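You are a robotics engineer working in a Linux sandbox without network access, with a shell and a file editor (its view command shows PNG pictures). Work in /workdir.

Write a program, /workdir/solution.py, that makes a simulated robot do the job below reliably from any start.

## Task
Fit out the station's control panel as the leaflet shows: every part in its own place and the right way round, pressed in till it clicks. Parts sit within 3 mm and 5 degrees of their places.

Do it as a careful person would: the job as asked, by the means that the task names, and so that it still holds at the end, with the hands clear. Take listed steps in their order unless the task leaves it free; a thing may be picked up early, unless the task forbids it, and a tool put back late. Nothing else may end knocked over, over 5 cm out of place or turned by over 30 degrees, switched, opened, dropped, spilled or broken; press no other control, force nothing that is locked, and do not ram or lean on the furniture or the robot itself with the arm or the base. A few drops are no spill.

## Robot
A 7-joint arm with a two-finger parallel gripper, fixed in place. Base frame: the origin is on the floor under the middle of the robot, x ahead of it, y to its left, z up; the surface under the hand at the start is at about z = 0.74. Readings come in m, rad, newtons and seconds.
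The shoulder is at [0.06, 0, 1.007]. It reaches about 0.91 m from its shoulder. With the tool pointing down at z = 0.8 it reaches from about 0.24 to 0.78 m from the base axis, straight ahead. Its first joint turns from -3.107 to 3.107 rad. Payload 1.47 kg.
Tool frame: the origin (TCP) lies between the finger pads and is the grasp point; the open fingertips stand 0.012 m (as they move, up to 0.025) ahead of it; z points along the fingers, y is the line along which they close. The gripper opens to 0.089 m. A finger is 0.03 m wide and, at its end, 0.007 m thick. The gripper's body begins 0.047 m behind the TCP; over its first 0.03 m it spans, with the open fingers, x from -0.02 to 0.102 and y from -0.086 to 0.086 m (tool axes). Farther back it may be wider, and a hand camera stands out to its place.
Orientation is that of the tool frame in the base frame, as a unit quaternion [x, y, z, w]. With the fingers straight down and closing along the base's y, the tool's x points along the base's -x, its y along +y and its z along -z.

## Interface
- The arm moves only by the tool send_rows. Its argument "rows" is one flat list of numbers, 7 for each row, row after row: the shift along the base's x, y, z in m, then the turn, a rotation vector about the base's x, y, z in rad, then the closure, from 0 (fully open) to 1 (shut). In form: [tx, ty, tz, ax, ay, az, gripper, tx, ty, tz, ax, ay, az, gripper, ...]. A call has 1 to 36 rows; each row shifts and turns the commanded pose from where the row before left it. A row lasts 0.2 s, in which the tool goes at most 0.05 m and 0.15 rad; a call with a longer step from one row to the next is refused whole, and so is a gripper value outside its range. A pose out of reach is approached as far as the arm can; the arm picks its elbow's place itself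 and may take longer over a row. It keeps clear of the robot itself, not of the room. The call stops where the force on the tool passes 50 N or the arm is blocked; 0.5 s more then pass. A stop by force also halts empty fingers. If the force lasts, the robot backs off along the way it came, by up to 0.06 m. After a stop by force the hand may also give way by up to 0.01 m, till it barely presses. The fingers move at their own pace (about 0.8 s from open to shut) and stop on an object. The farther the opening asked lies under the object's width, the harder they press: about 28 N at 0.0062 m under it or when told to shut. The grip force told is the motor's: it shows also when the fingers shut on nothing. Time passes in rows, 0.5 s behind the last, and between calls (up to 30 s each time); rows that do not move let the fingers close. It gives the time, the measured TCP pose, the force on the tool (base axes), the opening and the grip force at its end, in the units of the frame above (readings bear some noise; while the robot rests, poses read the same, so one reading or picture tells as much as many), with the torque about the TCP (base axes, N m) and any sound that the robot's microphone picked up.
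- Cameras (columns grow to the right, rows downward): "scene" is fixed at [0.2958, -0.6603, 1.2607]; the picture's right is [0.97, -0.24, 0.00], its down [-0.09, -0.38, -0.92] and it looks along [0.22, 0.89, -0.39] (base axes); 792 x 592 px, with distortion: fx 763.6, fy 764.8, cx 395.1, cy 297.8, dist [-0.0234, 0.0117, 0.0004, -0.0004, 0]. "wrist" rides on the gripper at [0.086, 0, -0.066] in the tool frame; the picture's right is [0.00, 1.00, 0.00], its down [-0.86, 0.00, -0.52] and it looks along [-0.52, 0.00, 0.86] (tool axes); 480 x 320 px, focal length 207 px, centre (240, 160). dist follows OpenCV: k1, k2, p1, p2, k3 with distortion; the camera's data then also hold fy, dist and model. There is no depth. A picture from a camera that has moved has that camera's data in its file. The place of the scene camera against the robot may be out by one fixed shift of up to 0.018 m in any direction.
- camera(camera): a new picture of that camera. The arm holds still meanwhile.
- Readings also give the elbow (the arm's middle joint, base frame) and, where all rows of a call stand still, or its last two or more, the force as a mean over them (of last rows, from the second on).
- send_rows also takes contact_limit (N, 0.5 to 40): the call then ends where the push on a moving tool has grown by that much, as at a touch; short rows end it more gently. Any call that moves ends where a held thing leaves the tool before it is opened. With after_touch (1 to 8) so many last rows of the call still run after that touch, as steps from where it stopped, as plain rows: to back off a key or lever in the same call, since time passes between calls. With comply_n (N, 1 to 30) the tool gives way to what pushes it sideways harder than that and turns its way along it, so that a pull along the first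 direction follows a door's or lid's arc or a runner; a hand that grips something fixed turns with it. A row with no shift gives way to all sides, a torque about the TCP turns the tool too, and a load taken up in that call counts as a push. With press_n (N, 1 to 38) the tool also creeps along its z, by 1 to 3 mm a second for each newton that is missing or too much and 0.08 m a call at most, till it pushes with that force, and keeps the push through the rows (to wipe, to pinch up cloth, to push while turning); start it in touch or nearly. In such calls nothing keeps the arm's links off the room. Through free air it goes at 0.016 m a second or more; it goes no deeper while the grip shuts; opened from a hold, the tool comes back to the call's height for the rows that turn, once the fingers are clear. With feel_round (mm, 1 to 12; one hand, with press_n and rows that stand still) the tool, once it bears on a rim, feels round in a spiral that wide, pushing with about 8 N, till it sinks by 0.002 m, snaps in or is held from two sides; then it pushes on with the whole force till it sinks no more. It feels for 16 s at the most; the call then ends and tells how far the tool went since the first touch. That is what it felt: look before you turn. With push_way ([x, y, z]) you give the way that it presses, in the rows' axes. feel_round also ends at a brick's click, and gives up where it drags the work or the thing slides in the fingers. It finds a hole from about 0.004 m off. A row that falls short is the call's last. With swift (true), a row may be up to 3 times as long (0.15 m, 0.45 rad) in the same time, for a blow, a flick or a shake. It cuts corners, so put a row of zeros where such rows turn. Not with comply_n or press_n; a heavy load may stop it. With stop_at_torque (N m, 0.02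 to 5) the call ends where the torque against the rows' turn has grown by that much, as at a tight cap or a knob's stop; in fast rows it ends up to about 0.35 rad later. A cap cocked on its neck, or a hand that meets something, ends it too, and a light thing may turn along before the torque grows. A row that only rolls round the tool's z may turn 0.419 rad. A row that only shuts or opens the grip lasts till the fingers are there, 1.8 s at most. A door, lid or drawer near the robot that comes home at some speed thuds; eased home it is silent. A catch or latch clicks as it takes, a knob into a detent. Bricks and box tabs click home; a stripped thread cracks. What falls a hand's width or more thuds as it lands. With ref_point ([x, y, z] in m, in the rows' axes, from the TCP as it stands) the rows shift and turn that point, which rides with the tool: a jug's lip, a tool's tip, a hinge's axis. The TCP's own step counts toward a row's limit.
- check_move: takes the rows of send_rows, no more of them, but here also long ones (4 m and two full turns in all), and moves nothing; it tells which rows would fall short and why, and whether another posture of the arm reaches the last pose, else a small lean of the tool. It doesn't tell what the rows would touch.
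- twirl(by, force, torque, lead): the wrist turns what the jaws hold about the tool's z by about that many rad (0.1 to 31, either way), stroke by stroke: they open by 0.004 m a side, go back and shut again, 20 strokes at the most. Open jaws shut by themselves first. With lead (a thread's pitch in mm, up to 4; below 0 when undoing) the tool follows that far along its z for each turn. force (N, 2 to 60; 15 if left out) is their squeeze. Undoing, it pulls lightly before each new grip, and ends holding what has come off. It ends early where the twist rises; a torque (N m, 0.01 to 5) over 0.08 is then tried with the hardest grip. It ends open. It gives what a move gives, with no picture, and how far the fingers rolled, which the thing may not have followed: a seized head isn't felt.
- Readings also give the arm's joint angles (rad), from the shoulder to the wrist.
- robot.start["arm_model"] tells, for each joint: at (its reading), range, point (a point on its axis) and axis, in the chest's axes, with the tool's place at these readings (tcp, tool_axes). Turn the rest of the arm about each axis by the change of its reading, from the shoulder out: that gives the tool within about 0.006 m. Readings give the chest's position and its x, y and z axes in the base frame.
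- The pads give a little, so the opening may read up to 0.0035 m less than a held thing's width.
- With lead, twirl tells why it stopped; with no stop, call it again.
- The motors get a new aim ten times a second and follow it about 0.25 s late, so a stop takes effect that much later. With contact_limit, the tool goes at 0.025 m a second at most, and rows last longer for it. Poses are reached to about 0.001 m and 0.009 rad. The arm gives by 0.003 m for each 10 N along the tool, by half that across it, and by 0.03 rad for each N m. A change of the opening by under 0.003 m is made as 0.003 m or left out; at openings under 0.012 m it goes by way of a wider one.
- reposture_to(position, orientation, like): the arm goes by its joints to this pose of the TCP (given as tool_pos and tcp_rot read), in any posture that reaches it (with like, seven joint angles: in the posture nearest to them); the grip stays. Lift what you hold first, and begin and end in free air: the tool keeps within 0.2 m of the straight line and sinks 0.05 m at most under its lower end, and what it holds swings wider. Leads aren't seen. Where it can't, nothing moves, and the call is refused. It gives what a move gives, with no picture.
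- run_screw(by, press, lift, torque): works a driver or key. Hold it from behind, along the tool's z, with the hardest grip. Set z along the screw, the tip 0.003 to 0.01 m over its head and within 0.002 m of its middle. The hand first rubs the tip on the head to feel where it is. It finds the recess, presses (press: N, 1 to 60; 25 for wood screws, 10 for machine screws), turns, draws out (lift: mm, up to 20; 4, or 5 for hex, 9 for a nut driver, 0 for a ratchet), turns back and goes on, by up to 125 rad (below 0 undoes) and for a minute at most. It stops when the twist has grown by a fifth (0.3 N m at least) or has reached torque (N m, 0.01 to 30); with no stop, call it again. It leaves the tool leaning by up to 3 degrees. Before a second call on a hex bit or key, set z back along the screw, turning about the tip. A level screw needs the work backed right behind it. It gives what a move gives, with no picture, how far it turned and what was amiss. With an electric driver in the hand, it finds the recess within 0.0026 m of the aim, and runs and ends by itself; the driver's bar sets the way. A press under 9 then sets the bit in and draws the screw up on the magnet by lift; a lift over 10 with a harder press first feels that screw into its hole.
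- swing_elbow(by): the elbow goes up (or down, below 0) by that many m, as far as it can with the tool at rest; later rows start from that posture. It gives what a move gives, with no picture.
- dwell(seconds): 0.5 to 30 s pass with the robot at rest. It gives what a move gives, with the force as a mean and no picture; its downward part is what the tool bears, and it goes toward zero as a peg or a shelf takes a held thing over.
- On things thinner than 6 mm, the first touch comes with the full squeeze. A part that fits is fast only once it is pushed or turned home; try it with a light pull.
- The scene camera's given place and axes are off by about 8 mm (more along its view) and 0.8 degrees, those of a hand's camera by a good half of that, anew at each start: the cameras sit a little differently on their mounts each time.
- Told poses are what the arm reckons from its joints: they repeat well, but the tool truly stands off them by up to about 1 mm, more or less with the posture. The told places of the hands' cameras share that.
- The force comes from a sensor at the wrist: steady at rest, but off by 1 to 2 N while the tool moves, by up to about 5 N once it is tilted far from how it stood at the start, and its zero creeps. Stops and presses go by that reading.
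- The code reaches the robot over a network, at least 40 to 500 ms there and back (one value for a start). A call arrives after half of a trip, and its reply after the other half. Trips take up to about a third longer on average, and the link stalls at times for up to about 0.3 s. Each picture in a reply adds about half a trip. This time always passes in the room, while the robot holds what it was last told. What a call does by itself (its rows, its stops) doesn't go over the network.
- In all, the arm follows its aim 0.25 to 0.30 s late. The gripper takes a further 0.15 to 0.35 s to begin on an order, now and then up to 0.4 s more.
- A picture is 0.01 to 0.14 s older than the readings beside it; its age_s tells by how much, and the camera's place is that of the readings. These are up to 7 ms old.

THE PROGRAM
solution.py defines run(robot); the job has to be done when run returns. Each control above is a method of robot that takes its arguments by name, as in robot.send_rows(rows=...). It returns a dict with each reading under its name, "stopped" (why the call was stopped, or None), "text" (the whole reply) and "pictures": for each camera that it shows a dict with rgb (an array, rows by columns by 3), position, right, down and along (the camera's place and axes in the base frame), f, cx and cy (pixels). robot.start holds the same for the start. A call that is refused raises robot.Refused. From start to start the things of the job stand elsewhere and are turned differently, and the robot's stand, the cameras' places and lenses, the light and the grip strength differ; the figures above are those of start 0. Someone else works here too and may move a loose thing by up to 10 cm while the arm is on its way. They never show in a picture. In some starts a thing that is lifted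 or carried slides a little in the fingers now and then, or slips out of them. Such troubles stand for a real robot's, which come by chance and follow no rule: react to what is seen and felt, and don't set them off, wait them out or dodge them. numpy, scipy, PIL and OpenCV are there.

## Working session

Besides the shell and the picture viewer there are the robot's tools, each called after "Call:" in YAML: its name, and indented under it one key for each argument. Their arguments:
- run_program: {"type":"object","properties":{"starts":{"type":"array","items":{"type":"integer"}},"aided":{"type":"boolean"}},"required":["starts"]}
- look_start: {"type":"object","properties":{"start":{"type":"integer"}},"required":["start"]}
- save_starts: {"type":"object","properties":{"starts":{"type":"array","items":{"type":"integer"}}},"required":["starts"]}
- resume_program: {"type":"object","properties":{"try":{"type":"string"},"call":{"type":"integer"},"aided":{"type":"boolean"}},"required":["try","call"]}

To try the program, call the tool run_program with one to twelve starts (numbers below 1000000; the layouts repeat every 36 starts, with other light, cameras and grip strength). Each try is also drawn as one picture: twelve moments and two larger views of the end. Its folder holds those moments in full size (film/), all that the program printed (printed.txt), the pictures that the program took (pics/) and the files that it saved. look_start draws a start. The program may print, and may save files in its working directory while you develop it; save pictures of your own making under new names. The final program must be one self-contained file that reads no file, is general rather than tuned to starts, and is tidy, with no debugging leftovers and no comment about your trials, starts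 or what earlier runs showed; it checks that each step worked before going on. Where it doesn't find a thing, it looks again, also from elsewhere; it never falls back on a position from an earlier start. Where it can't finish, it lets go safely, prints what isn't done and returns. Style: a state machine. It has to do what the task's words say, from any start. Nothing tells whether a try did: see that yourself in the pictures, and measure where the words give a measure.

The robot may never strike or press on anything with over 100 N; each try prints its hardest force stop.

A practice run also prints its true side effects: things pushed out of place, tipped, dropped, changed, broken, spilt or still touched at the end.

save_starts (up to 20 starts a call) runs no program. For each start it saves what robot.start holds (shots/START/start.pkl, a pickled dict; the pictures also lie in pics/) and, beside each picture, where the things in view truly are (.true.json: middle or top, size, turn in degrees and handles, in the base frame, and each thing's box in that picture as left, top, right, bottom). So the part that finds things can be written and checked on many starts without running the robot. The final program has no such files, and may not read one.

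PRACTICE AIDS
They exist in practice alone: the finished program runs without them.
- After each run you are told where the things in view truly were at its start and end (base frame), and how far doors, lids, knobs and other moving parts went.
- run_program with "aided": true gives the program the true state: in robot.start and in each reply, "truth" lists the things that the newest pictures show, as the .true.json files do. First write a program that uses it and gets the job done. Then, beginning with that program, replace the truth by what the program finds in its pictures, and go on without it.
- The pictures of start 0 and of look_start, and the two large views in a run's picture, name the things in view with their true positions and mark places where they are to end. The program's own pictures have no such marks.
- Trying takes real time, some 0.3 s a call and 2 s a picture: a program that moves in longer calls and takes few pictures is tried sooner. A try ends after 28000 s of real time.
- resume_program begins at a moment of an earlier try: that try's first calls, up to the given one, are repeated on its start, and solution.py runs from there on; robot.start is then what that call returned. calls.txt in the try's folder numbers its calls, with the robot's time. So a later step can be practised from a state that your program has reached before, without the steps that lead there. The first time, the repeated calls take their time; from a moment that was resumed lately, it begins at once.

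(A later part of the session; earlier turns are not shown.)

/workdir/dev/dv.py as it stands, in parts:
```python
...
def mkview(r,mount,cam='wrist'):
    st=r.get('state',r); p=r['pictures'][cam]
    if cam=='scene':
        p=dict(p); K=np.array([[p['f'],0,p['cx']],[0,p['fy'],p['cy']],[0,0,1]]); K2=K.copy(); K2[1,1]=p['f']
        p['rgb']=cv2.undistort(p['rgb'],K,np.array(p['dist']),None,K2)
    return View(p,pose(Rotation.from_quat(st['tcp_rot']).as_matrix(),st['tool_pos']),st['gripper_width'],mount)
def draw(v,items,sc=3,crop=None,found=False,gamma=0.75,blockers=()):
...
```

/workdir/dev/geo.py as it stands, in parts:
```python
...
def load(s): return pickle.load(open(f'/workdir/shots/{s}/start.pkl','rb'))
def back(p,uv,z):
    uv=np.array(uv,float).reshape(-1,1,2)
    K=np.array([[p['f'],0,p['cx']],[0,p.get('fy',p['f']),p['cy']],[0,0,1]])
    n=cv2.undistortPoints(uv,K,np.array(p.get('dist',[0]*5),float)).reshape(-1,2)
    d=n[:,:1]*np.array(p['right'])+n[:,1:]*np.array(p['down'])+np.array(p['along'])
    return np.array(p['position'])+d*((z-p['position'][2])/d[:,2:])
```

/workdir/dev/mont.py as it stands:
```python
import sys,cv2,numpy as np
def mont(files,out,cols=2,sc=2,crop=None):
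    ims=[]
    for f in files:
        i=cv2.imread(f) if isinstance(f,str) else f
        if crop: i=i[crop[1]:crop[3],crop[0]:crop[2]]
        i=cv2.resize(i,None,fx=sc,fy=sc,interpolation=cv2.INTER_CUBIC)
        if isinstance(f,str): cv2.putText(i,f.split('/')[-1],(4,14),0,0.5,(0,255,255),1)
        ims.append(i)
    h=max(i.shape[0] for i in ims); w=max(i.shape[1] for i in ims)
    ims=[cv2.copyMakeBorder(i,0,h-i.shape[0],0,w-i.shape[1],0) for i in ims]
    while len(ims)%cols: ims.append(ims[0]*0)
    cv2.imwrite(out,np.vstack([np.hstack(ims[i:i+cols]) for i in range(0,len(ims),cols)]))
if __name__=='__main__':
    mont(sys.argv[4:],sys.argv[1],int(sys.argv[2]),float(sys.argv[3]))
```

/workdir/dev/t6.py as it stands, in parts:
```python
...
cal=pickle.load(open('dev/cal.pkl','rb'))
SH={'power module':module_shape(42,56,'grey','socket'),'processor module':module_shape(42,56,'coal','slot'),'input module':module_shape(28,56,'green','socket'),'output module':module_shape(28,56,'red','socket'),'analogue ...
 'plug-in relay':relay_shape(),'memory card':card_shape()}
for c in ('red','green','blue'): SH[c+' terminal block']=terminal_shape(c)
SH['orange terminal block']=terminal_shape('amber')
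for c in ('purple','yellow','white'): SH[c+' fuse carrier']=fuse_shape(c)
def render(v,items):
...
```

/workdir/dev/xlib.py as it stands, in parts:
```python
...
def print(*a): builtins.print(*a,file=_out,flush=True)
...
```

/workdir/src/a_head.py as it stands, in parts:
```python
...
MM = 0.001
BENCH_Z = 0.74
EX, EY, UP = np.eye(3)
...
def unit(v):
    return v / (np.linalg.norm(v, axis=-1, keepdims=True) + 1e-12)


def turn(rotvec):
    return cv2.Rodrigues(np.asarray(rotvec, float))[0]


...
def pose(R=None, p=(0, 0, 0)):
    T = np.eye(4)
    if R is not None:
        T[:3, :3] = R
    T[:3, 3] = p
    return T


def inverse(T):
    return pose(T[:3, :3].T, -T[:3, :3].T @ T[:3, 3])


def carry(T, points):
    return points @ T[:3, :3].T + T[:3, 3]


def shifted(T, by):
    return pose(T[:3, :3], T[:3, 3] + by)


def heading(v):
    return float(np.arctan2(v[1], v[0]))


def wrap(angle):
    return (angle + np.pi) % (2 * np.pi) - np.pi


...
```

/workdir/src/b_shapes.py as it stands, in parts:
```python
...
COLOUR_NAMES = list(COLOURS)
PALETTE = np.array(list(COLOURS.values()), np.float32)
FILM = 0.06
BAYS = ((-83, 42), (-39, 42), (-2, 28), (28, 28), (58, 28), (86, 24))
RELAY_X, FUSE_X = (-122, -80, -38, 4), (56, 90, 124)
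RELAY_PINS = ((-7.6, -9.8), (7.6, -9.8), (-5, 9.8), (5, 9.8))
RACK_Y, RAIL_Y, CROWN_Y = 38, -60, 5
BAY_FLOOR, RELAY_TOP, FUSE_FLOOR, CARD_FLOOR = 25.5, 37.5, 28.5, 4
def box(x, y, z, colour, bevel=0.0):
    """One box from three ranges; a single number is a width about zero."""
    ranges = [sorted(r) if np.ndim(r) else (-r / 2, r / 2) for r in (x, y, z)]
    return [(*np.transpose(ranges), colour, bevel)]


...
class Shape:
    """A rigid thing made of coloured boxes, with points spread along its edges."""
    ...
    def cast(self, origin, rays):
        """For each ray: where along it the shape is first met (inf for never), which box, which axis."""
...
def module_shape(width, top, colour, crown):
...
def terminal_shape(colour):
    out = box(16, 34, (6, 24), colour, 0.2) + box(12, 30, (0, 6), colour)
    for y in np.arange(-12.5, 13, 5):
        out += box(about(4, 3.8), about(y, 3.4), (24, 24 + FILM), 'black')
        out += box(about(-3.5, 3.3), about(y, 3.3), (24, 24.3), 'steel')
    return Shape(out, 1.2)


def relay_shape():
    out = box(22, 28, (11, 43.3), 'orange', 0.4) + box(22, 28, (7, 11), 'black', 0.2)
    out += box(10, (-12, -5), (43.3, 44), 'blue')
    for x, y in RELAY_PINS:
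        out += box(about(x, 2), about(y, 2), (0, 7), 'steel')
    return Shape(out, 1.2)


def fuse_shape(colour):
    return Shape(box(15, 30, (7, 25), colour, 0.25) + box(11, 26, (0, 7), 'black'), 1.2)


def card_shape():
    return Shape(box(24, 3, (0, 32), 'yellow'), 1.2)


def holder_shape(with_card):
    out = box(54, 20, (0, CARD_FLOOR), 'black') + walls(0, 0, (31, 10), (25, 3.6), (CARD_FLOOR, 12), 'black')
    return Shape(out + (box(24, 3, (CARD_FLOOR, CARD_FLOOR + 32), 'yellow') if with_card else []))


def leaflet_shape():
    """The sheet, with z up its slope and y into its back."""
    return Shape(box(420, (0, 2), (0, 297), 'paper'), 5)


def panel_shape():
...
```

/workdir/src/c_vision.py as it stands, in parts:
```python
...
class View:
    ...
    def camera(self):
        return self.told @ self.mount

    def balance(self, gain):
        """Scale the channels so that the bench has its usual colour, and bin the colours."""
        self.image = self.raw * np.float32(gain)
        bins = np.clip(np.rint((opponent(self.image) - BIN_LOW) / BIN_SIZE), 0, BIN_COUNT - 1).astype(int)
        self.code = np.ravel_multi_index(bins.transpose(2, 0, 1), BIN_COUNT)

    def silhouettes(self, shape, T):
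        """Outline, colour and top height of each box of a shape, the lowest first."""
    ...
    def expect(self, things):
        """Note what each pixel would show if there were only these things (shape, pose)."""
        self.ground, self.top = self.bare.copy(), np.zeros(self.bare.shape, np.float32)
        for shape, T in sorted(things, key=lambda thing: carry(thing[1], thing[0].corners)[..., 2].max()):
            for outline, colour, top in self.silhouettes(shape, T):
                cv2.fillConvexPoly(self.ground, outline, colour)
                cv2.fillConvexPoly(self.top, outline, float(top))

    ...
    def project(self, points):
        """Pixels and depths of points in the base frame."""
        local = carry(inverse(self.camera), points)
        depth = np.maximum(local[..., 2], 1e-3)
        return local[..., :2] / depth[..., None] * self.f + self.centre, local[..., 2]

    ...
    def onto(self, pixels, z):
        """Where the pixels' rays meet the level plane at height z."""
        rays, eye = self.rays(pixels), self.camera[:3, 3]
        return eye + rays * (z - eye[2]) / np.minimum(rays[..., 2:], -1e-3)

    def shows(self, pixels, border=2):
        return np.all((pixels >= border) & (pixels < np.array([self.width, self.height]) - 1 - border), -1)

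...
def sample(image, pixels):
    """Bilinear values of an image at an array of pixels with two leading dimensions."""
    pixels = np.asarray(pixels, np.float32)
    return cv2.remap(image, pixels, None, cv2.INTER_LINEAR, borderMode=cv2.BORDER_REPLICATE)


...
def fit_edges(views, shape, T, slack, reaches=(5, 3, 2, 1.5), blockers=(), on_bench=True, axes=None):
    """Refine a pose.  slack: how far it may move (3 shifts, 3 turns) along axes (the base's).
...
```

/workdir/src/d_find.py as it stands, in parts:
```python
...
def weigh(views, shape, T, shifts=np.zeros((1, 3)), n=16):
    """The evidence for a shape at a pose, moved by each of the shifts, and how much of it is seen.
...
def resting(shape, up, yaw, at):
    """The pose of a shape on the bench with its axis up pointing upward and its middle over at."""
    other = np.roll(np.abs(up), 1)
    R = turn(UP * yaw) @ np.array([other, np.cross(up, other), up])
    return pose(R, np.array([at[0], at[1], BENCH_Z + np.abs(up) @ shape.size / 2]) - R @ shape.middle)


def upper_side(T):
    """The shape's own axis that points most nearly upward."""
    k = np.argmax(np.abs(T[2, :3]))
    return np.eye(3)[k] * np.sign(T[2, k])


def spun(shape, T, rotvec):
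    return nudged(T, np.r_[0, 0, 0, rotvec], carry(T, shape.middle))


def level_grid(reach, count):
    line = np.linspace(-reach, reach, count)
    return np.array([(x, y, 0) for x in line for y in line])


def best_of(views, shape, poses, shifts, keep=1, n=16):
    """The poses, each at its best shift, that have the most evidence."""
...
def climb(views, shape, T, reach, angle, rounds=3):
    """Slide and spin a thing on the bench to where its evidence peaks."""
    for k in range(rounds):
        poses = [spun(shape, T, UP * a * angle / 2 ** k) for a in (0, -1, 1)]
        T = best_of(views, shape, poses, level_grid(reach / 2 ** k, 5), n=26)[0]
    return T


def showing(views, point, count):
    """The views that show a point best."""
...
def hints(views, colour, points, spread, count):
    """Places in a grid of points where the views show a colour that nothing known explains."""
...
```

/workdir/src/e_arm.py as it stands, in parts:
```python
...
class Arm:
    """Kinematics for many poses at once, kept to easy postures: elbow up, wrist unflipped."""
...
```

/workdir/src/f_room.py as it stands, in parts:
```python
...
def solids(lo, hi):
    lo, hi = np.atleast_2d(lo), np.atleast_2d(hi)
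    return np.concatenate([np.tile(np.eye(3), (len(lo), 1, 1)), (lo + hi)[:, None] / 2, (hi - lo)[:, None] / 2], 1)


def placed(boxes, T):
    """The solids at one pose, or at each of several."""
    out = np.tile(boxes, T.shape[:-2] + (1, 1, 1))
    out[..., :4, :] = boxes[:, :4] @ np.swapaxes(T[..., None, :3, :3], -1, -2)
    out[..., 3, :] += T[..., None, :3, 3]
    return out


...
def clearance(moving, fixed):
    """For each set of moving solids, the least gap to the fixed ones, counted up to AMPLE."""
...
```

View /workdir/v/a.png

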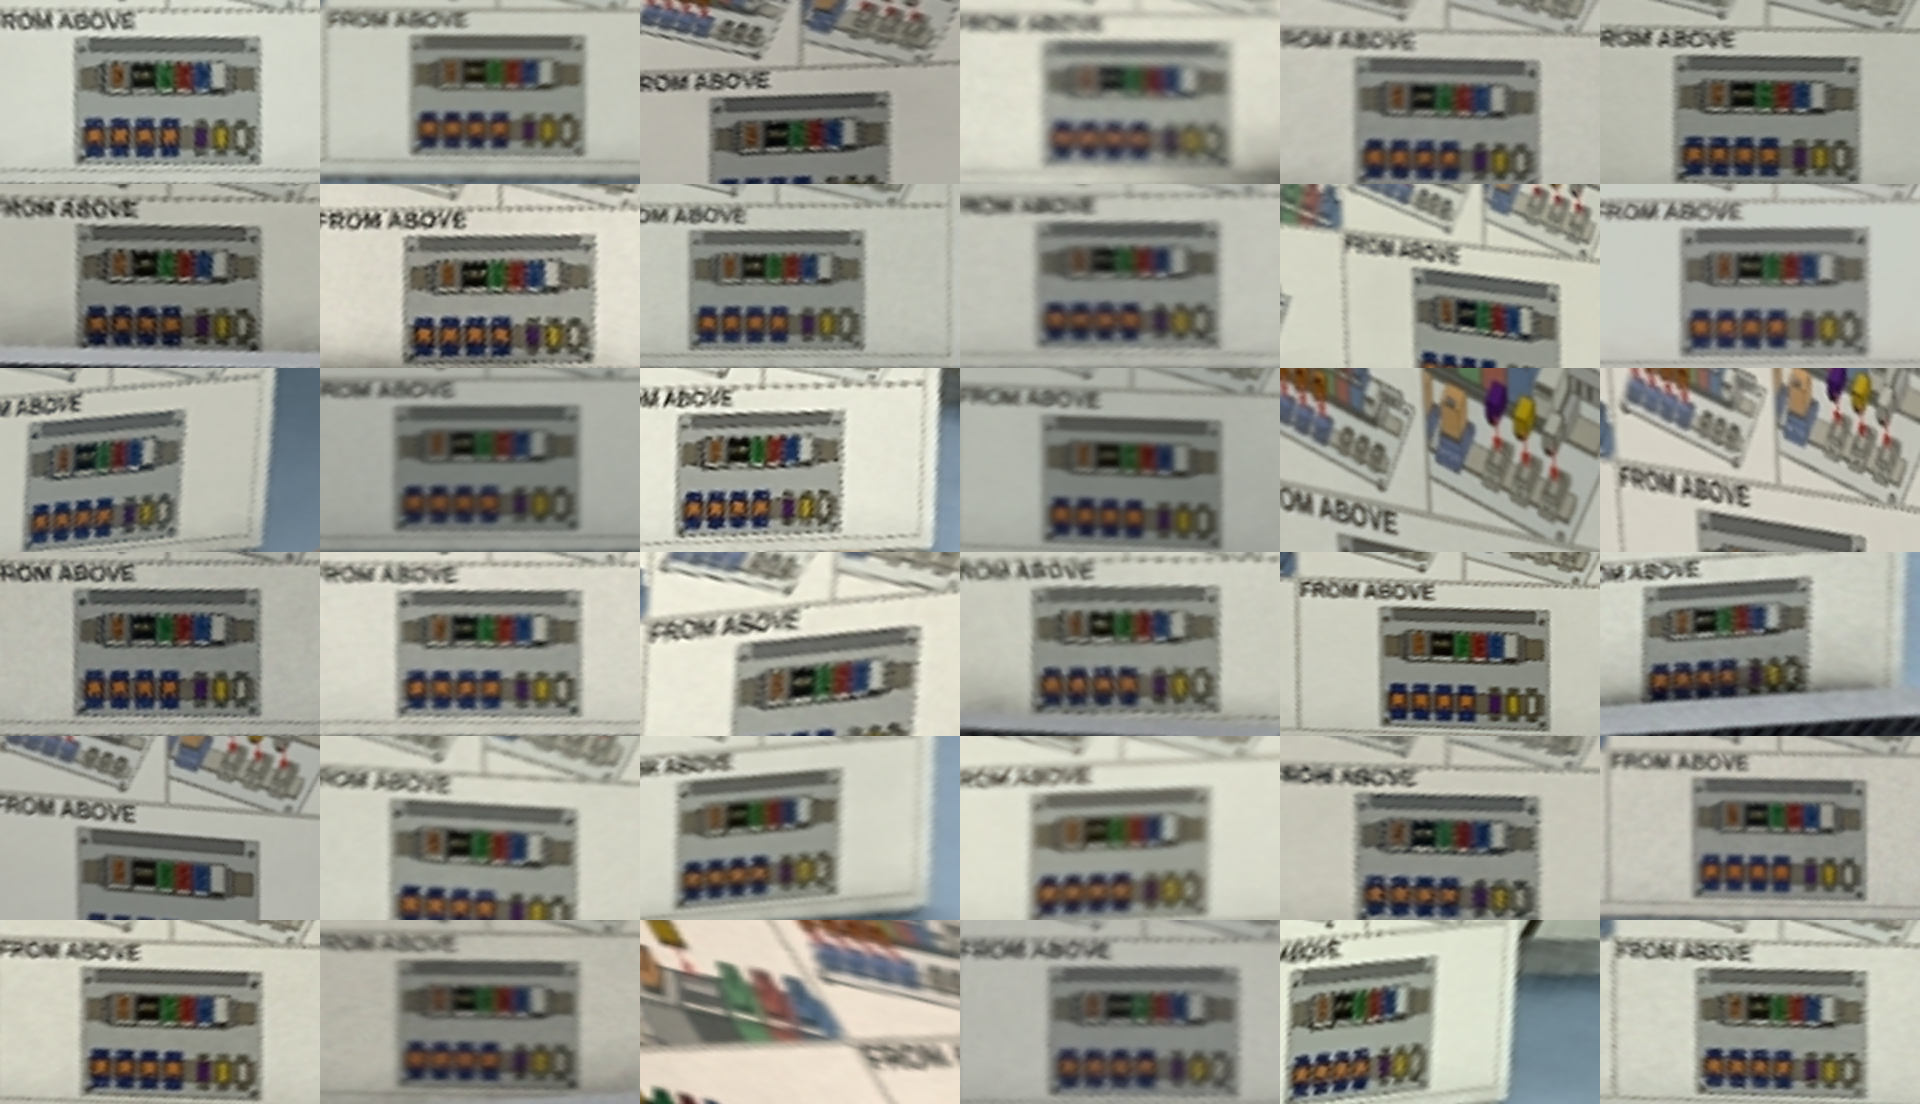

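```bash
cd /workdir; df -h . | tail -1; python - <<'E'
s=open('src/b_shapes.py').read()
s=s.replace('''def leaflet_shape():
    """The sheet, with z up its slope and y into its back."""
    return Shape(box(420, (0, 2), (0, 297), 'paper'), 5)''','''def leaflet_shape(thickness, height):
    """The sheet, with z up its slope and y into its back."""
    return Shape(box(420, (0, thickness), (0, height), 'paper'), 5)''')
s=s.replace("FILM = 0.06\n","FILM = 0.06\nLEAFLET_LEAN = np.radians(30)\n")
open('src/b_shapes.py','w').write(s)
s=open('src/d_find.py').read()
s+='''

def find_leaflet(views, panel):
    """The pose of the leaflet, which leans behind the panel, or None."""
    strip, sheet = leaflet_shape(FILM, 110), leaflet_shape(FILM, 297)
    lean = turn(-EX * LEAFLET_LEAN)
    poses = [panel @ pose(turn(UP * a) @ lean, (0, 0.22, 0.005)) for a in np.radians(np.arange(-40, 41, 4))]
    T = climb(views, strip, best_of(views, strip, poses, level_grid(0.2, 27), n=20)[0], 0.012, 0.04)
    fits = [fit_edges(views, sheet, shifted(T, T[:3, 0] * along), (0.02, 0.02, 1e-5, 1e-5, 1e-5, 0.05), (8, 5, 3, 2))
            for along in (0, -0.02, 0.02, -0.04, 0.04)]
    T, share = max(fits, key=lambda fit: fit[1])
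    return T if share > 0.45 else None


ON_BENCH = (0.004, 0.004, 0.0003, 0.002, 0.002, 0.15)
HALF_TURNS = [np.zeros(3)] + list(np.pi * np.eye(3))


def judge(views, shape, T):
    """The mean evidence over what is seen of a shape, and the evidence for each view."""
    total, seen = weigh(views, shape, T, n=44)
    return float(total[0] / seen[0]), float(total[0] / max(len(views), 1))


def settle(views, shape, T, blockers):
    """Fit a resting thing closely, each of the four ways round that fill the same box; the best wins."""
    fits = []
    for half_turn in HALF_TURNS:
        S, share = fit_edges(views, shape, spun(shape, T, T[:3, :3] @ half_turn), ON_BENCH, (4, 2.5, 1.5), blockers)
        match = judge(views, shape, S)[0]
        fits.append((match + share, S, match, share))
    return max(fits, key=lambda fit: fit[0])[1:]
'''
open('src/d_find.py','w').write(s)
E
cat > src/g_scene.py <<'E'


# ---------------------------------------------------------------- the scene

class Part:
    """A part: its seat on the panel or on its host (mm), and how deep it plugs in there."""

    def __init__(self, name, colour, shape, seat, depth, host=None):
        self.name, self.colour, self.shape, self.host = name, colour, shape, host
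        self.seat, self.depth = pose(None, np.array(seat) * MM), depth * MM
        self.solid = solids(*shape.bounds)
        self.pose = None
        self.fitted = self.given_up = False
        self.setbacks = 0

    @property
    def middle(self):
        return carry(self.pose, self.shape.middle)


def leaflet_parts():
    """The parts in the order of the leaflet's steps."""
    modules = [Part(name + ' module', colour, module_shape(width, top, colour, crown), (x, RACK_Y, BAY_FLOOR), 8)
               for (x, width), (name, colour, top, crown) in zip(BAYS, (
                   ('power', 'grey', 56, 'socket'), ('processor', 'coal', 56, 'slot'),
                   ('input', 'green', 56, 'socket'), ('output', 'red', 56, 'socket'),
                   ('analogue', 'blue', 56, 'socket'), ('end', 'white', 36, None)))]
    terminals = [Part(f'terminal block of the {host.name}', colour, terminal_shape(colour), (0, CROWN_Y, 56), 6, host)
                 for host, colour in zip(modules[:1] + modules[2:5], ('amber', 'green', 'red', 'blue'))]
    card = Part('memory card', 'yellow', card_shape(), (0, CROWN_Y, 56), 10.5, modules[1])
    relays = [Part(f'relay {k + 1}', 'orange', relay_shape(), (x, RAIL_Y, RELAY_TOP - 7), 7)
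              for k, x in enumerate(RELAY_X)]
    fuses = [Part(colour + ' fuse carrier', colour, fuse_shape(colour), (x, RAIL_Y, FUSE_FLOOR), 7)
             for x, colour in zip(FUSE_X, ('purple', 'yellow', 'white'))]
    return modules + terminals + [card] + relays + fuses, card


class Scene:
    """What is known of the bench and the things on it."""

    CELL = 0.006

    def __init__(self, shoulder):
        self.parts, self.card = leaflet_parts()
        self.panel_shape, self.holder_shape = panel_shape(), holder_shape(False)
        self.leaflet_block = leaflet_shape(170, 300)
        self.panel = self.leaflet = self.holder = self.bench = None
        self.gain = np.ones(3)
        self.shoulder = shoulder * (1, 1, 0) + UP * BENCH_Z
        x, y = np.meshgrid(np.arange(-0.4, 0.95, self.CELL), np.arange(-0.95, 0.95, self.CELL), indexing='ij')
        self.grid = self.shoulder + np.stack([x, y, 0 * x], -1)

    @property
    def loose(self):
        return [part for part in self.parts if not part.fitted and not part.given_up]

    def seat_of(self, part, panel=None):
        panel = self.panel if panel is None else panel
        return (self.seat_of(part.host, panel) if part.host else panel) @ part.seat

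    def things(self, *without):
        out = [(self.panel_shape, self.panel), (self.holder_shape, self.holder)]
        out += [(part.shape, part.pose) for part in self.parts if part not in without]
        return [(shape, T) for shape, T in out if T is not None]

    def obstacles(self, *without):
        out = [solids(self.shoulder - (0.08, 0.08, 0), self.shoulder + (0.08, 0.08, 0.33))]
        for shape, T in (self.panel_shape, self.panel), (self.holder_shape, self.holder):
            if T is not None:
                out.append(placed(solids(shape.lo[shape.bulky], shape.hi[shape.bulky]), T))
        if self.leaflet is None:
            out.append(placed(solids((-0.45, 0.2, 0), (0.45, 0.6, 0.27)), self.panel))
        else:
            out.append(placed(solids(*self.leaflet_block.bounds), self.leaflet))
        out += [placed(part.solid, part.pose) for part in self.parts if part not in without and part.pose is not None]
        return np.vstack(out)

    def margin_on_bench(self, points):
        """How far inside the bench's edge the points lie."""
        inward = unit(np.roll(self.bench, -1, 0) - self.bench)[:, ::-1] * (-1, 1)
        return (points[..., :2] @ inward.T - np.sum(self.bench * inward, 1)).min(-1)

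    def prepare(self, view):
        """Mask what a view can't show of the bench, and balance its colours by the bench."""
        blind = np.zeros((view.height, view.width), np.uint8)
        for outline, _, _ in view.silhouettes(*view.hand):
            cv2.fillConvexPoly(blind, outline, 1)
        if self.leaflet is not None:
            eye, rays = view.camera[:3, 3], view.rays(view.pixels.reshape(-1, 2))
            reach = self.leaflet_block.cast(carry(inverse(self.leaflet), eye), rays @ self.leaflet[:3, :3])[0]
            blind |= (np.isfinite(reach) & (eye[2] + np.minimum(reach, 9) * rays[:, 2] > BENCH_Z)).reshape(blind.shape)
        view.blind = ndimage.binary_dilation(blind, iterations=2)
        ground = view.onto(view.pixels, BENCH_Z)
        if self.bench is None:
            x, y, _ = carry(inverse(self.panel), ground).transpose(2, 0, 1)
            sure, view.bare = (np.abs(x) < 0.5) & (np.abs(y + 0.03) < 0.14), np.zeros_like(blind)
        else:
            inside = self.margin_on_bench(ground)
            sure, view.bare = inside > 0.01, np.uint8(inside < 0) * np.uint8(COLOUR_NAMES.index('floor'))
        view.expect(self.things())
        sure &= (view.top == 0) & ~view.blind
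        if sure.sum() > 4000:
            self.gain = PALETTE[0] / np.median(view.raw[sure], 0)
        view.balance(self.gain)
        return view

    def map_bench(self, views):
        """The bench's outline: the hull of the bench-coloured ground that adjoins the panel."""
        votes = np.zeros(self.grid.shape[:2])
        for view in views:
            pixels, depth = view.project(self.grid)
            plain = (COLOUR_TABLE[0, view.code] > BEST_COLOUR[view.code] - 0.5) & (view.image.mean(2) > 75)
            verdict = np.where(view.blind, 0, np.where(plain, 1, -0.5)).astype(np.float32)
            votes += sample(verdict, pixels) * view.shows(pixels) * (depth > 0.02)
        labels, _ = ndimage.label(ndimage.binary_opening(votes > 0, iterations=2))
        close = np.linalg.norm(self.grid - self.panel[:3, 3], axis=2) < 0.25
        chosen = np.flatnonzero(np.bincount(labels[close])[1:] > 60) + 1
        points = self.grid[np.isin(labels, chosen)][:, :2].astype(np.float32)
        self.bench = cv2.approxPolyDP(cv2.convexHull(points), 0.004, True)[:, 0].astype(float)

    def hunt(self, views, shape, colour, sides, without):
        """The resting pose of a shape that best explains what the known things leave unexplained, or None."""
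        for view in views:
            view.expect(self.things(*without))
        fixed, own = self.obstacles(*without), solids(*shape.bounds)
        points = self.grid + UP * 0.7 * shape.size.min()
        points[self.margin_on_bench(points) < -0.012, 2] = 9
        shifts, best = level_grid(0.3 * shape.size.max(), 7), (0.0, None)
        for seed in hints(views, colour, points, shape.size.min() / 4 / self.CELL, 6):
            near = showing(views, seed, 4)
            poses = [resting(shape, up, yaw, seed) for up in sides for yaw in np.radians(np.arange(0, 360, 18))]
            for T in best_of(near, shape, poses, shifts, keep=3, n=12):
                T = climb(near, shape, T, 0.003, 0.15)
                match, weight = judge(near, shape, T)
                middle = carry(T, shape.middle)
                if (match > 1.0 and weight > best[0] and self.margin_on_bench(middle) > -0.005
                        and clearance(placed(own, T[None]), fixed)[0] > -0.008):
                    best = weight, T
        return best[1]

    def locate(self, views, parts):
        """Look for these parts, the large ones first."""
        for part in parts:
            part.pose = None
        for part in sorted(parts, key=lambda part: -part.shape.size.prod()):
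            if part is self.card and self.holder is not None and self.card_in_holder(views):
                continue
            sides = (EY,) if part is self.card else (EX, EY, UP, -UP)
            T = self.hunt(views, part.shape, part.colour, sides, ())
            if T is not None:
                part.pose = settle(showing(views, carry(T, part.shape.middle), 4), part.shape, T, self.things())[0]

    def locate_holder(self, views):
        shape = holder_shape(True)
        T = self.hunt(views, shape, 'black', (UP,), ())
        if T is not None:
            self.holder = fit_edges(showing(views, T[:3, 3], 4), shape, T, ON_BENCH, (3, 2, 1.5), self.things())[0]

    def card_in_holder(self, views):
        T = self.holder @ pose(None, UP * CARD_FLOOR * MM)
        near = showing(views, T[:3, 3], 4)
        for view in near:
            view.expect(self.things())
        if judge(near, self.card.shape, T)[0] > 0.8:
            self.card.pose = T
        return self.card.pose is not None
E
cat > dev/t9.py <<'E'
from dv import *
cal=pickle.load(open('dev/cal.pkl','rb')); ims=[]
_,allp=pickle.load(open('dev/col.pkl','rb'))
for s in map(int,sys.argv[1:]):
    P,mount=cal[s]
    d=pickle.load(open(f'shots/{s}/start.pkl','rb'))
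    L=pickle.load(open(f'runs/009_start{s}/log.pkl','rb')); V=[mkview(r,mount) for t,r in L]
    t=time.time(); sc=Scene(Arm(d).shoulder); sc.panel=P
    for v in V: sc.prepare(v)
    Lc=pickle.load(open('dev/leaf.pkl','rb'))[0][s][1]
    sc.leaflet=find_leaflet([V[i] for i in (0,2,4,6)],P); print('leaflet',None if sc.leaflet is None else (inverse(P)@sc.leaflet)[:3,3],Lc[:3,3],round(time.time()-t,1))
    for v in V: sc.prepare(v)
    sc.map_bench(V[:8]); print(carry(inverse(P),np.c_[sc.bench,0*sc.bench[:,0]])[:,:2].round(2).tolist())
    for v in V: sc.prepare(v)
    print(round(time.time()-t,1))
    sc.locate_holder(V); print('holder',(inverse(P)@sc.holder)[:3,3],np.degrees(heading((inverse(P)@sc.holder)[:,0])),round(time.time()-t,1))
    sc.locate(V,sc.parts); print(round(time.time()-t,1))
    tr=json.load(open(f'shots/{s}/pics/000_scene.true.json'))['things']
    for p in sc.parts:
        if p.pose is None: print(p.name,'LOST'); continue
        k=int(np.argmin([np.linalg.norm(np.array(a['centre'])-p.middle) for a in tr])); a=tr[k]
        near=showing(V,p.middle,4)
        for v in near: v.expect(sc.things(p))
        print(f'{p.name[:22]:22s}',a['name'][:14],(1000*(p.middle-a['centre'])).round(),upper_side(p.pose),round(np.degrees(wrap(heading(p.pose[:,2])-np.radians(a['yaw'])))),len(near),round(judge(near,p.shape,p.pose)[0],2))
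    ims+=[draw(V[i],sc.things()[1:],2) for i in (3,5)]
mont(ims,'v/a.png',2,1)
E
rm -f v/a.png; python dev/t9.py 0 6
```

```text
/dev/vda        252G  1.9G   80G   3% /
leaflet [-0.0236  0.2143  0.005 ] [-0.0254  0.2222  0.0057] 1.4
[[0.7, -0.25], [0.69, -0.07], [0.61, 0.06], [0.23, 0.3], [-0.25, 0.25], [-0.62, 0.11], [-0.7, -0.16], [-0.7, -0.19], [-0.67, -0.25], [-0.16, -0.25]]
2.6
holder [-0.4062 -0.0406 -0.0002] 55.50033613932029 3.5
32.8
power module LOST
processor module       power module [0. 6. 0.] [-1. -0. -0.] -5 4 1.49
input module           input module [0. 0. 0.] [1. 0. 0.] 178 1 2.66
output module          output module [ 1.  1. -0.] [1. 0. 0.] 178 4 2.59
analogue module        analogue modul [ 1.  1. -0.] [1. 0. 0.] 178 4 2.54
end module             end module [ 0. -0.  0.] [1. 0. 0.] 179 4 2.5
terminal block of the  orange termina [ 2.  1. -0.] [1. 0. 0.] 165 4 2.59
terminal block of the  green terminal [ 2.  0. -0.] [1. 0. 0.] -180 3 2.85
terminal block of the  red terminal b [ 1.  1. -0.] [1. 0. 0.] -180 4 2.65
terminal block of the  blue terminal  [0. 1. 0.] [1. 0. 0.] 179 4 2.81
memory card            power module [  58. -105.  -20.] [0. 1. 0.] 55 4 2.87
relay 1                plug-in relay [1. 1. 0.] [1. 0. 0.] -1 4 2.52
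relay 2                plug-in relay [ 1.  1. -1.] [1. 0. 0.] 0 3 2.54
relay 3                plug-in relay [ 1.  0. -0.] [1. 0. 0.] 0 4 2.36
relay 4                plug-in relay [1. 0. 0.] [1. 0. 0.] 0 4 2.58
purple fuse carrier    purple fuse ca [1. 1. 1.] [1. 0. 0.] 180 4 2.45
yellow fuse carrier    plug-in relay [79. 59. -4.] [1. 0. 0.] 110 3 2.5
white fuse carrier     red terminal b [214. -32.  -1.] [1. 0. 0.] -44 1 2.5
leaflet [-0.1228  0.1258  0.005 ] [-0.1129  0.1242  0.0079] 1.5
[[0.7, -0.11], [0.64, 0.1], [0.12, 0.35], [0.09, 0.35], [-0.38, 0.22], [-0.64, 0.11], [-0.7, -0.16], [-0.7, -0.19], [-0.68, -0.24], [-0.66, -0.25], [0.69, -0.25], [0.7, -0.24]]
2.7
holder [-0.258   0.0199 -0.0001] 13.65629825529894 3.7
47.5
power module LOST
processor module       power module [-2.  1. 12.] [0. 0. 1.] -176 3 2.18
input module           input module [ 0. -1. -0.] [1. 0. 0.] 178 4 2.61
output module          output module [ 0. -1. -1.] [1. 0. 0.] 178 2 2.73
analogue module        analogue modul [ 0. -1.  0.] [1. 0. 0.] 178 4 2.65
end module             end module [-0. -0.  0.] [1. 0. 0.] -180 4 2.31
terminal block of the  orange termina [ 1. -1. -0.] [1. 0. 0.] 180 4 2.57
terminal block of the  green terminal [ 1. -1. -0.] [1. 0. 0.] 179 4 2.81
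terminal block of the  red terminal b [ 0. -0. -0.] [1. 0. 0.] 179 3 2.83
terminal block of the  blue terminal  [-0. -1. -0.] [1. 0. 0.] 179 3 2.75
memory card            processor modu [ 119. -108.  -20.] [0. 1. 0.] 176 4 2.8
relay 1                plug-in relay [-0. -1. -0.] [1. 0. 0.] 0 4 2.52
relay 2                plug-in relay [ 0. -0. -0.] [1. 0. 0.] 0 4 2.44
relay 3                plug-in relay [ 1. -0.  0.] [1. 0. 0.] 0 4 2.36
relay 4                plug-in relay [ 0. -0. -0.] [1. 0. 0.] 0 4 2.49
purple fuse carrier    purple fuse ca [ 1. -1.  0.] [-1. -0. -0.] -179 1 2.38
yellow fuse carrier    blue terminal  [-53. -82.  -1.] [1. 0. 0.] 32 4 2.6
white fuse carrier     plug-in relay [49. 94. -4.] [1. 0. 0.] -40 4 1.75
```

```bash
cd /workdir && ls && ls src dev && wc -l src/*.py && cat src/a_head.py src/b_shapes.py
```

```text
dev
pics
runs
shots
solution.py
src
start0
tools_a.py
v
dev:
cal.pkl
col.pkl
dv.py
e1.py
e2.py
e3.py
e4.py
e5.py
e6.py
geo.py
inhand.pkl
kin.py
leaf.pkl
mont.py
t1.py
t2.py
t3.py
t4.py
t5.py
t6.py
t7.py
t8.py
t9.py
xlib.py

src:
a_head.py
b_shapes.py
c_vision.py
d_find.py
e_arm.py
f_room.py
g_scene.py
   66 src/a_head.py
  190 src/b_shapes.py
  261 src/c_vision.py
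  130 src/d_find.py
  149 src/e_arm.py
   82 src/f_room.py
  166 src/g_scene.py
 1044 total
"""Fit out the control panel as its leaflet shows.

A state machine finds the panel and the loose parts with the wrist camera, by fitting box
models to its pictures.  Part by part, in the leaflet's order, it stands the part up on a
free spot of the bench, takes it from above, measures how it sits in the fingers, plugs it
in and presses it home.  Lengths are in metres, except in the shapes, which are in mm.
"""
import itertools

import cv2
import numpy as np
from scipy import ndimage
from scipy.spatial.transform import Rotation

MM = 0.001
BENCH_Z = 0.74
EX, EY, UP = np.eye(3)


# ---------------------------------------------------------------- poses

def unit(v):
    return v / (np.linalg.norm(v, axis=-1, keepdims=True) + 1e-12)


def turn(rotvec):
    return cv2.Rodrigues(np.asarray(rotvec, float))[0]


def turn_of(R):
    return Rotation.from_matrix(R).as_rotvec()


def pose(R=None, p=(0, 0, 0)):
    T = np.eye(4)
    if R is not None:
        T[:3, :3] = R
    T[:3, 3] = p
    return T


def inverse(T):
    return pose(T[:3, :3].T, -T[:3, :3].T @ T[:3, 3])


def carry(T, points):
    return points @ T[:3, :3].T + T[:3, 3]


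def shifted(T, by):
    return pose(T[:3, :3], T[:3, 3] + by)


def heading(v):
    return float(np.arctan2(v[1], v[0]))


def wrap(angle):
    return (angle + np.pi) % (2 * np.pi) - np.pi


def gap_between(A, B):
    """Distance and angle between two poses."""
    cos = (np.sum(A[:3, :3] * B[:3, :3]) - 1) / 2
    return np.linalg.norm(A[:3, 3] - B[:3, 3]), np.arccos(np.clip(cos, -1, 1))


# ---------------------------------------------------------------- shapes

COLOURS = {
    'bench': (122, 140, 155), 'floor': (32, 31, 36), 'black': (14, 17, 22), 'coal': (32, 35, 39),
    'grey': (128, 131, 132), 'white': (200, 203, 196), 'green': (25, 135, 58), 'red': (180, 28, 22),
    'blue': (20, 88, 175), 'orange': (205, 120, 20), 'amber': (205, 108, 18), 'purple': (95, 45, 142),
    'yellow': (200, 172, 10), 'steel': (170, 174, 177), 'plate': (170, 173, 175), 'duct': (160, 162, 164),
    'rail': (150, 145, 130), 'rack': (44, 54, 62), 'gold': (205, 168, 62), 'socket': (30, 68, 155),
    'beige': (135, 135, 122), 'paper': (190, 190, 178),
}
COLOUR_NAMES = list(COLOURS)
PALETTE = np.array(list(COLOURS.values()), np.float32)
FILM = 0.06
LEAFLET_LEAN = np.radians(30)
BAYS = ((-83, 42), (-39, 42), (-2, 28), (28, 28), (58, 28), (86, 24))
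RELAY_X, FUSE_X = (-122, -80, -38, 4), (56, 90, 124)
RELAY_PINS = ((-7.6, -9.8), (7.6, -9.8), (-5, 9.8), (5, 9.8))
RACK_Y, RAIL_Y, CROWN_Y = 38, -60, 5
BAY_FLOOR, RELAY_TOP, FUSE_FLOOR, CARD_FLOOR = 25.5, 37.5, 28.5, 4


def box(x, y, z, colour, bevel=0.0):
    """One box from three ranges; a single number is a width about zero."""
    ranges = [sorted(r) if np.ndim(r) else (-r / 2, r / 2) for r in (x, y, z)]
    return [(*np.transpose(ranges), colour, bevel)]


def about(middle, width):
    return middle - width / 2, middle + width / 2


def walls(x, y, outer, inner, z, colour):
    """The four walls of a pocket centred on x, y."""
    out = []
    for s in (-1, 1):
        out += box((x + s * inner[0] / 2, x + s * outer[0] / 2), about(y, outer[1]), z, colour)
        out += box(about(x, inner[0]), (y + s * inner[1] / 2, y + s * outer[1] / 2), z, colour)
    return out


def grown(boxes, by):
    return [(lo - by, hi + by, *rest) for lo, hi, *rest in boxes]


class Shape:
    """A rigid thing made of coloured boxes, with points spread along its edges."""

    def __init__(self, boxes, spacing=1.5):
        self.lo = np.array([b[0] for b in boxes]) * MM
        self.hi = np.array([b[1] for b in boxes]) * MM
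        self.colour = np.array([COLOUR_NAMES.index(b[2]) for b in boxes])
        self.bounds = np.array([self.lo.min(0), self.hi.max(0)])
        self.middle = self.bounds.mean(0)
        self.size = self.bounds[1] - self.bounds[0]
        self.bulky = np.flatnonzero((self.hi - self.lo).min(1) > 0.9 * MM)
        self.corners = np.where(np.indices((2, 2, 2)).reshape(3, 8).T, self.hi[:, None], self.lo[:, None])
        points, axes, owners, sides = [], [], [], []
        for i, (lo, hi) in enumerate(zip(self.lo, self.hi)):
            size, inset = hi - lo, boxes[i][3] * MM
            for axis, s1, s2 in itertools.product(range(3), (-1, 1), (-1, 1)):
                side = np.roll([0, s1, s2], axis)
                if size[axis] < 1.5 * MM or np.any((size < 0.2 * MM) & (side < 0)):
                    continue
                n = max(1, int(size[axis] / (spacing * MM)) - 1)
                along = (np.arange(n) - (n - 1) / 2) * spacing * MM
                points.append((lo + hi) / 2 + side * (size / 2 - inset) + np.outer(along, np.eye(3)[axis]))
                axes += [axis] * n
                owners += [i] * n
                sides += [side] * n
        self.edge_point = np.vstack(points)
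        self.edge_axis, self.edge_owner, self.edge_side = np.array(axes), np.array(owners), np.array(sides)

    def cast(self, origin, rays):
        """For each ray: where along it the shape is first met (inf for never), which box, which axis."""
        step = (1 / np.where(np.abs(rays) < 1e-9, 1e-9, rays)).astype(np.float32)
        lo, hi = (self.lo - origin).astype(np.float32), (self.hi - origin).astype(np.float32)
        enter, leave = 0, np.inf
        for k in range(3):
            a, b = np.outer(step[:, k], lo[:, k]), np.outer(step[:, k], hi[:, k])
            enter, leave = np.maximum(enter, np.minimum(a, b)), np.minimum(leave, np.maximum(a, b))
        enter[enter >= leave] = np.inf
        first = enter.argmin(1)
        axis = np.minimum(lo[first] * step, hi[first] * step).argmax(1)
        return enter[np.arange(len(rays)), first], first, axis

    def seen_from(self, eye, n):
        """Surface points spread evenly over the outline, their colours, and the outline's area."""
        ahead = unit(self.middle - eye)
        side = unit(np.cross(ahead, (0.38, 0.53, 0.76)))
        frame = np.array([side, np.cross(ahead, side)])
        spans = 1.1 * np.abs(frame) @ self.size
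        grid = (np.indices((n, n)).reshape(2, -1).T + 0.5) / n - 0.5
        rays = self.middle - eye + (grid * spans) @ frame
        reach, which, _ = self.cast(eye, rays)
        hit = np.isfinite(reach)
        return eye + rays[hit] * reach[hit, None], self.colour[which[hit]], spans.prod() * hit.mean()


def module_shape(width, top, colour, crown):
    out = box(width, 50, (8, top), colour, 0.25) + box(width - 6, 44, (0, 8), 'black')
    out += box(width - 3.4, (-24, -17), (top, top + FILM), 'black' if colour == 'white' else 'white')
    for z in np.arange(16, top - 7, 5):
        out += box(width - 8, (25, 25 + FILM), about(z, 1.6), 'black')
    if crown == 'socket':
        out += walls(0, CROWN_Y, (17.8, 35.8), (12.6, 30.6), (top, top + 6), 'black')
    elif crown == 'slot':
        out += walls(0, CROWN_Y, (31, 10), (25, 3.6), (top, top + 10.5), 'steel')
    return Shape(out)


def terminal_shape(colour):
    out = box(16, 34, (6, 24), colour, 0.2) + box(12, 30, (0, 6), colour)
    for y in np.arange(-12.5, 13, 5):
        out += box(about(4, 3.8), about(y, 3.4), (24, 24 + FILM), 'black')
        out += box(about(-3.5, 3.3), about(y, 3.3), (24, 24.3), 'steel')
    return Shape(out, 1.2)


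def relay_shape():
    out = box(22, 28, (11, 43.3), 'orange', 0.4) + box(22, 28, (7, 11), 'black', 0.2)
    out += box(10, (-12, -5), (43.3, 44), 'blue')
    for x, y in RELAY_PINS:
        out += box(about(x, 2), about(y, 2), (0, 7), 'steel')
    return Shape(out, 1.2)


def fuse_shape(colour):
    return Shape(box(15, 30, (7, 25), colour, 0.25) + box(11, 26, (0, 7), 'black'), 1.2)


def card_shape():
    return Shape(box(24, 3, (0, 32), 'yellow'), 1.2)


def holder_shape(with_card):
    out = box(54, 20, (0, CARD_FLOOR), 'black') + walls(0, 0, (31, 10), (25, 3.6), (CARD_FLOOR, 12), 'black')
    return Shape(out + (box(24, 3, (CARD_FLOOR, CARD_FLOOR + 32), 'yellow') if with_card else []))


def leaflet_shape(thickness, height):
    """The sheet, with z up its slope and y into its back."""
    return Shape(box(420, (0, thickness), (0, height), 'paper'), 5)


def panel_shape():
    out = box(310, (-104.3, 105.7), (9, 12), 'plate') + box((-134, 130), (84, 104), (12, 30), 'duct')
    out += box(290, about(RACK_Y, 35), (12, 19.5), 'rail') + box(290, about(RAIL_Y, 35), (12, 19.5), 'rail')
    left, right, top = -105, 99, BAY_FLOOR + 8
    out += box((-107, 101), about(RACK_Y, 56), (19.5, BAY_FLOOR), 'rack')
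    for s in (-1, 1):
        out += box((left, right), (RACK_Y + s * 22.3, RACK_Y + s * 26), (BAY_FLOOR, top), 'rack')
    ends = [left] + [x + s * (w - 5.4) / 2 for x, w in BAYS for s in (-1, 1)] + [right]
    for a, b in zip(ends[::2], ends[1::2]):
        out += box((a, b), about(RACK_Y, 44.6), (BAY_FLOOR, top), 'rack')
    for x, _ in BAYS:
        out += box(about(x, 6.3), about(RACK_Y, 28.5), (BAY_FLOOR, BAY_FLOOR + FILM), 'gold')
    for x in (-112.8, 106.8):
        out += box(about(x, 10.2), about(RACK_Y, 44), (19.5, 35.5), 'duct')
    for x in RELAY_X:
        out += box(about(x, 28.5), about(RAIL_Y, 61.5), (12, 27.5), 'socket')
        out += box(about(x, 28.5), about(RAIL_Y, 29), (27.5, RELAY_TOP), 'socket')
        for u, v in RELAY_PINS:
            out += box(about(x + u, 3.7), about(RAIL_Y + v, 3.7), (RELAY_TOP, RELAY_TOP + FILM), 'black')
    for x in FUSE_X:
        out += box(about(x, 19), about(RAIL_Y, 58), (12, FUSE_FLOOR), 'beige')
        out += walls(x, RAIL_Y, (17.8, 32.8), (11.6, 26.6), (FUSE_FLOOR, FUSE_FLOOR + 7), 'beige')
    return Shape(out, 2.0)


def fingertip_reach(opening):
    """How far the fingertips stand ahead of the TCP at this opening."""
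    return np.sqrt(0.055 ** 2 - (opening / 2 - 0.009) ** 2) - 0.030


def finger_boxes(opening):
    w, tip = opening / MM / 2, fingertip_reach(opening) / MM
    out = []
    for s in (-1, 1):
        for x, y, z in ((32, (0, 7.5), (38, 0)), (18, (7, 13), (42, 8)), (30, (0, 20), (56, 38)),
                        (30, (0, 34), (72, 52)), (30, (0, 51), (92, 66))):
            out += box(x, (s * (w + y[0]), s * (w + y[1])), (tip - z[0], tip - z[1]), 'black')
    return out


def body_boxes():
    """The gripper's housing, the camera on its stalk, and the flange."""
    return (box(48, 104, (-60, -47), 'white') + box(62, 104, (-85, -60), 'white')
            + box(76, 104, (-195, -85), 'white') + box((-57, -32), 34, (-124, -84), 'black')
            + box((74, 113), 26, (-104, -68), 'black') + box((36, 90), 14, (-132, -88), 'black'))
```

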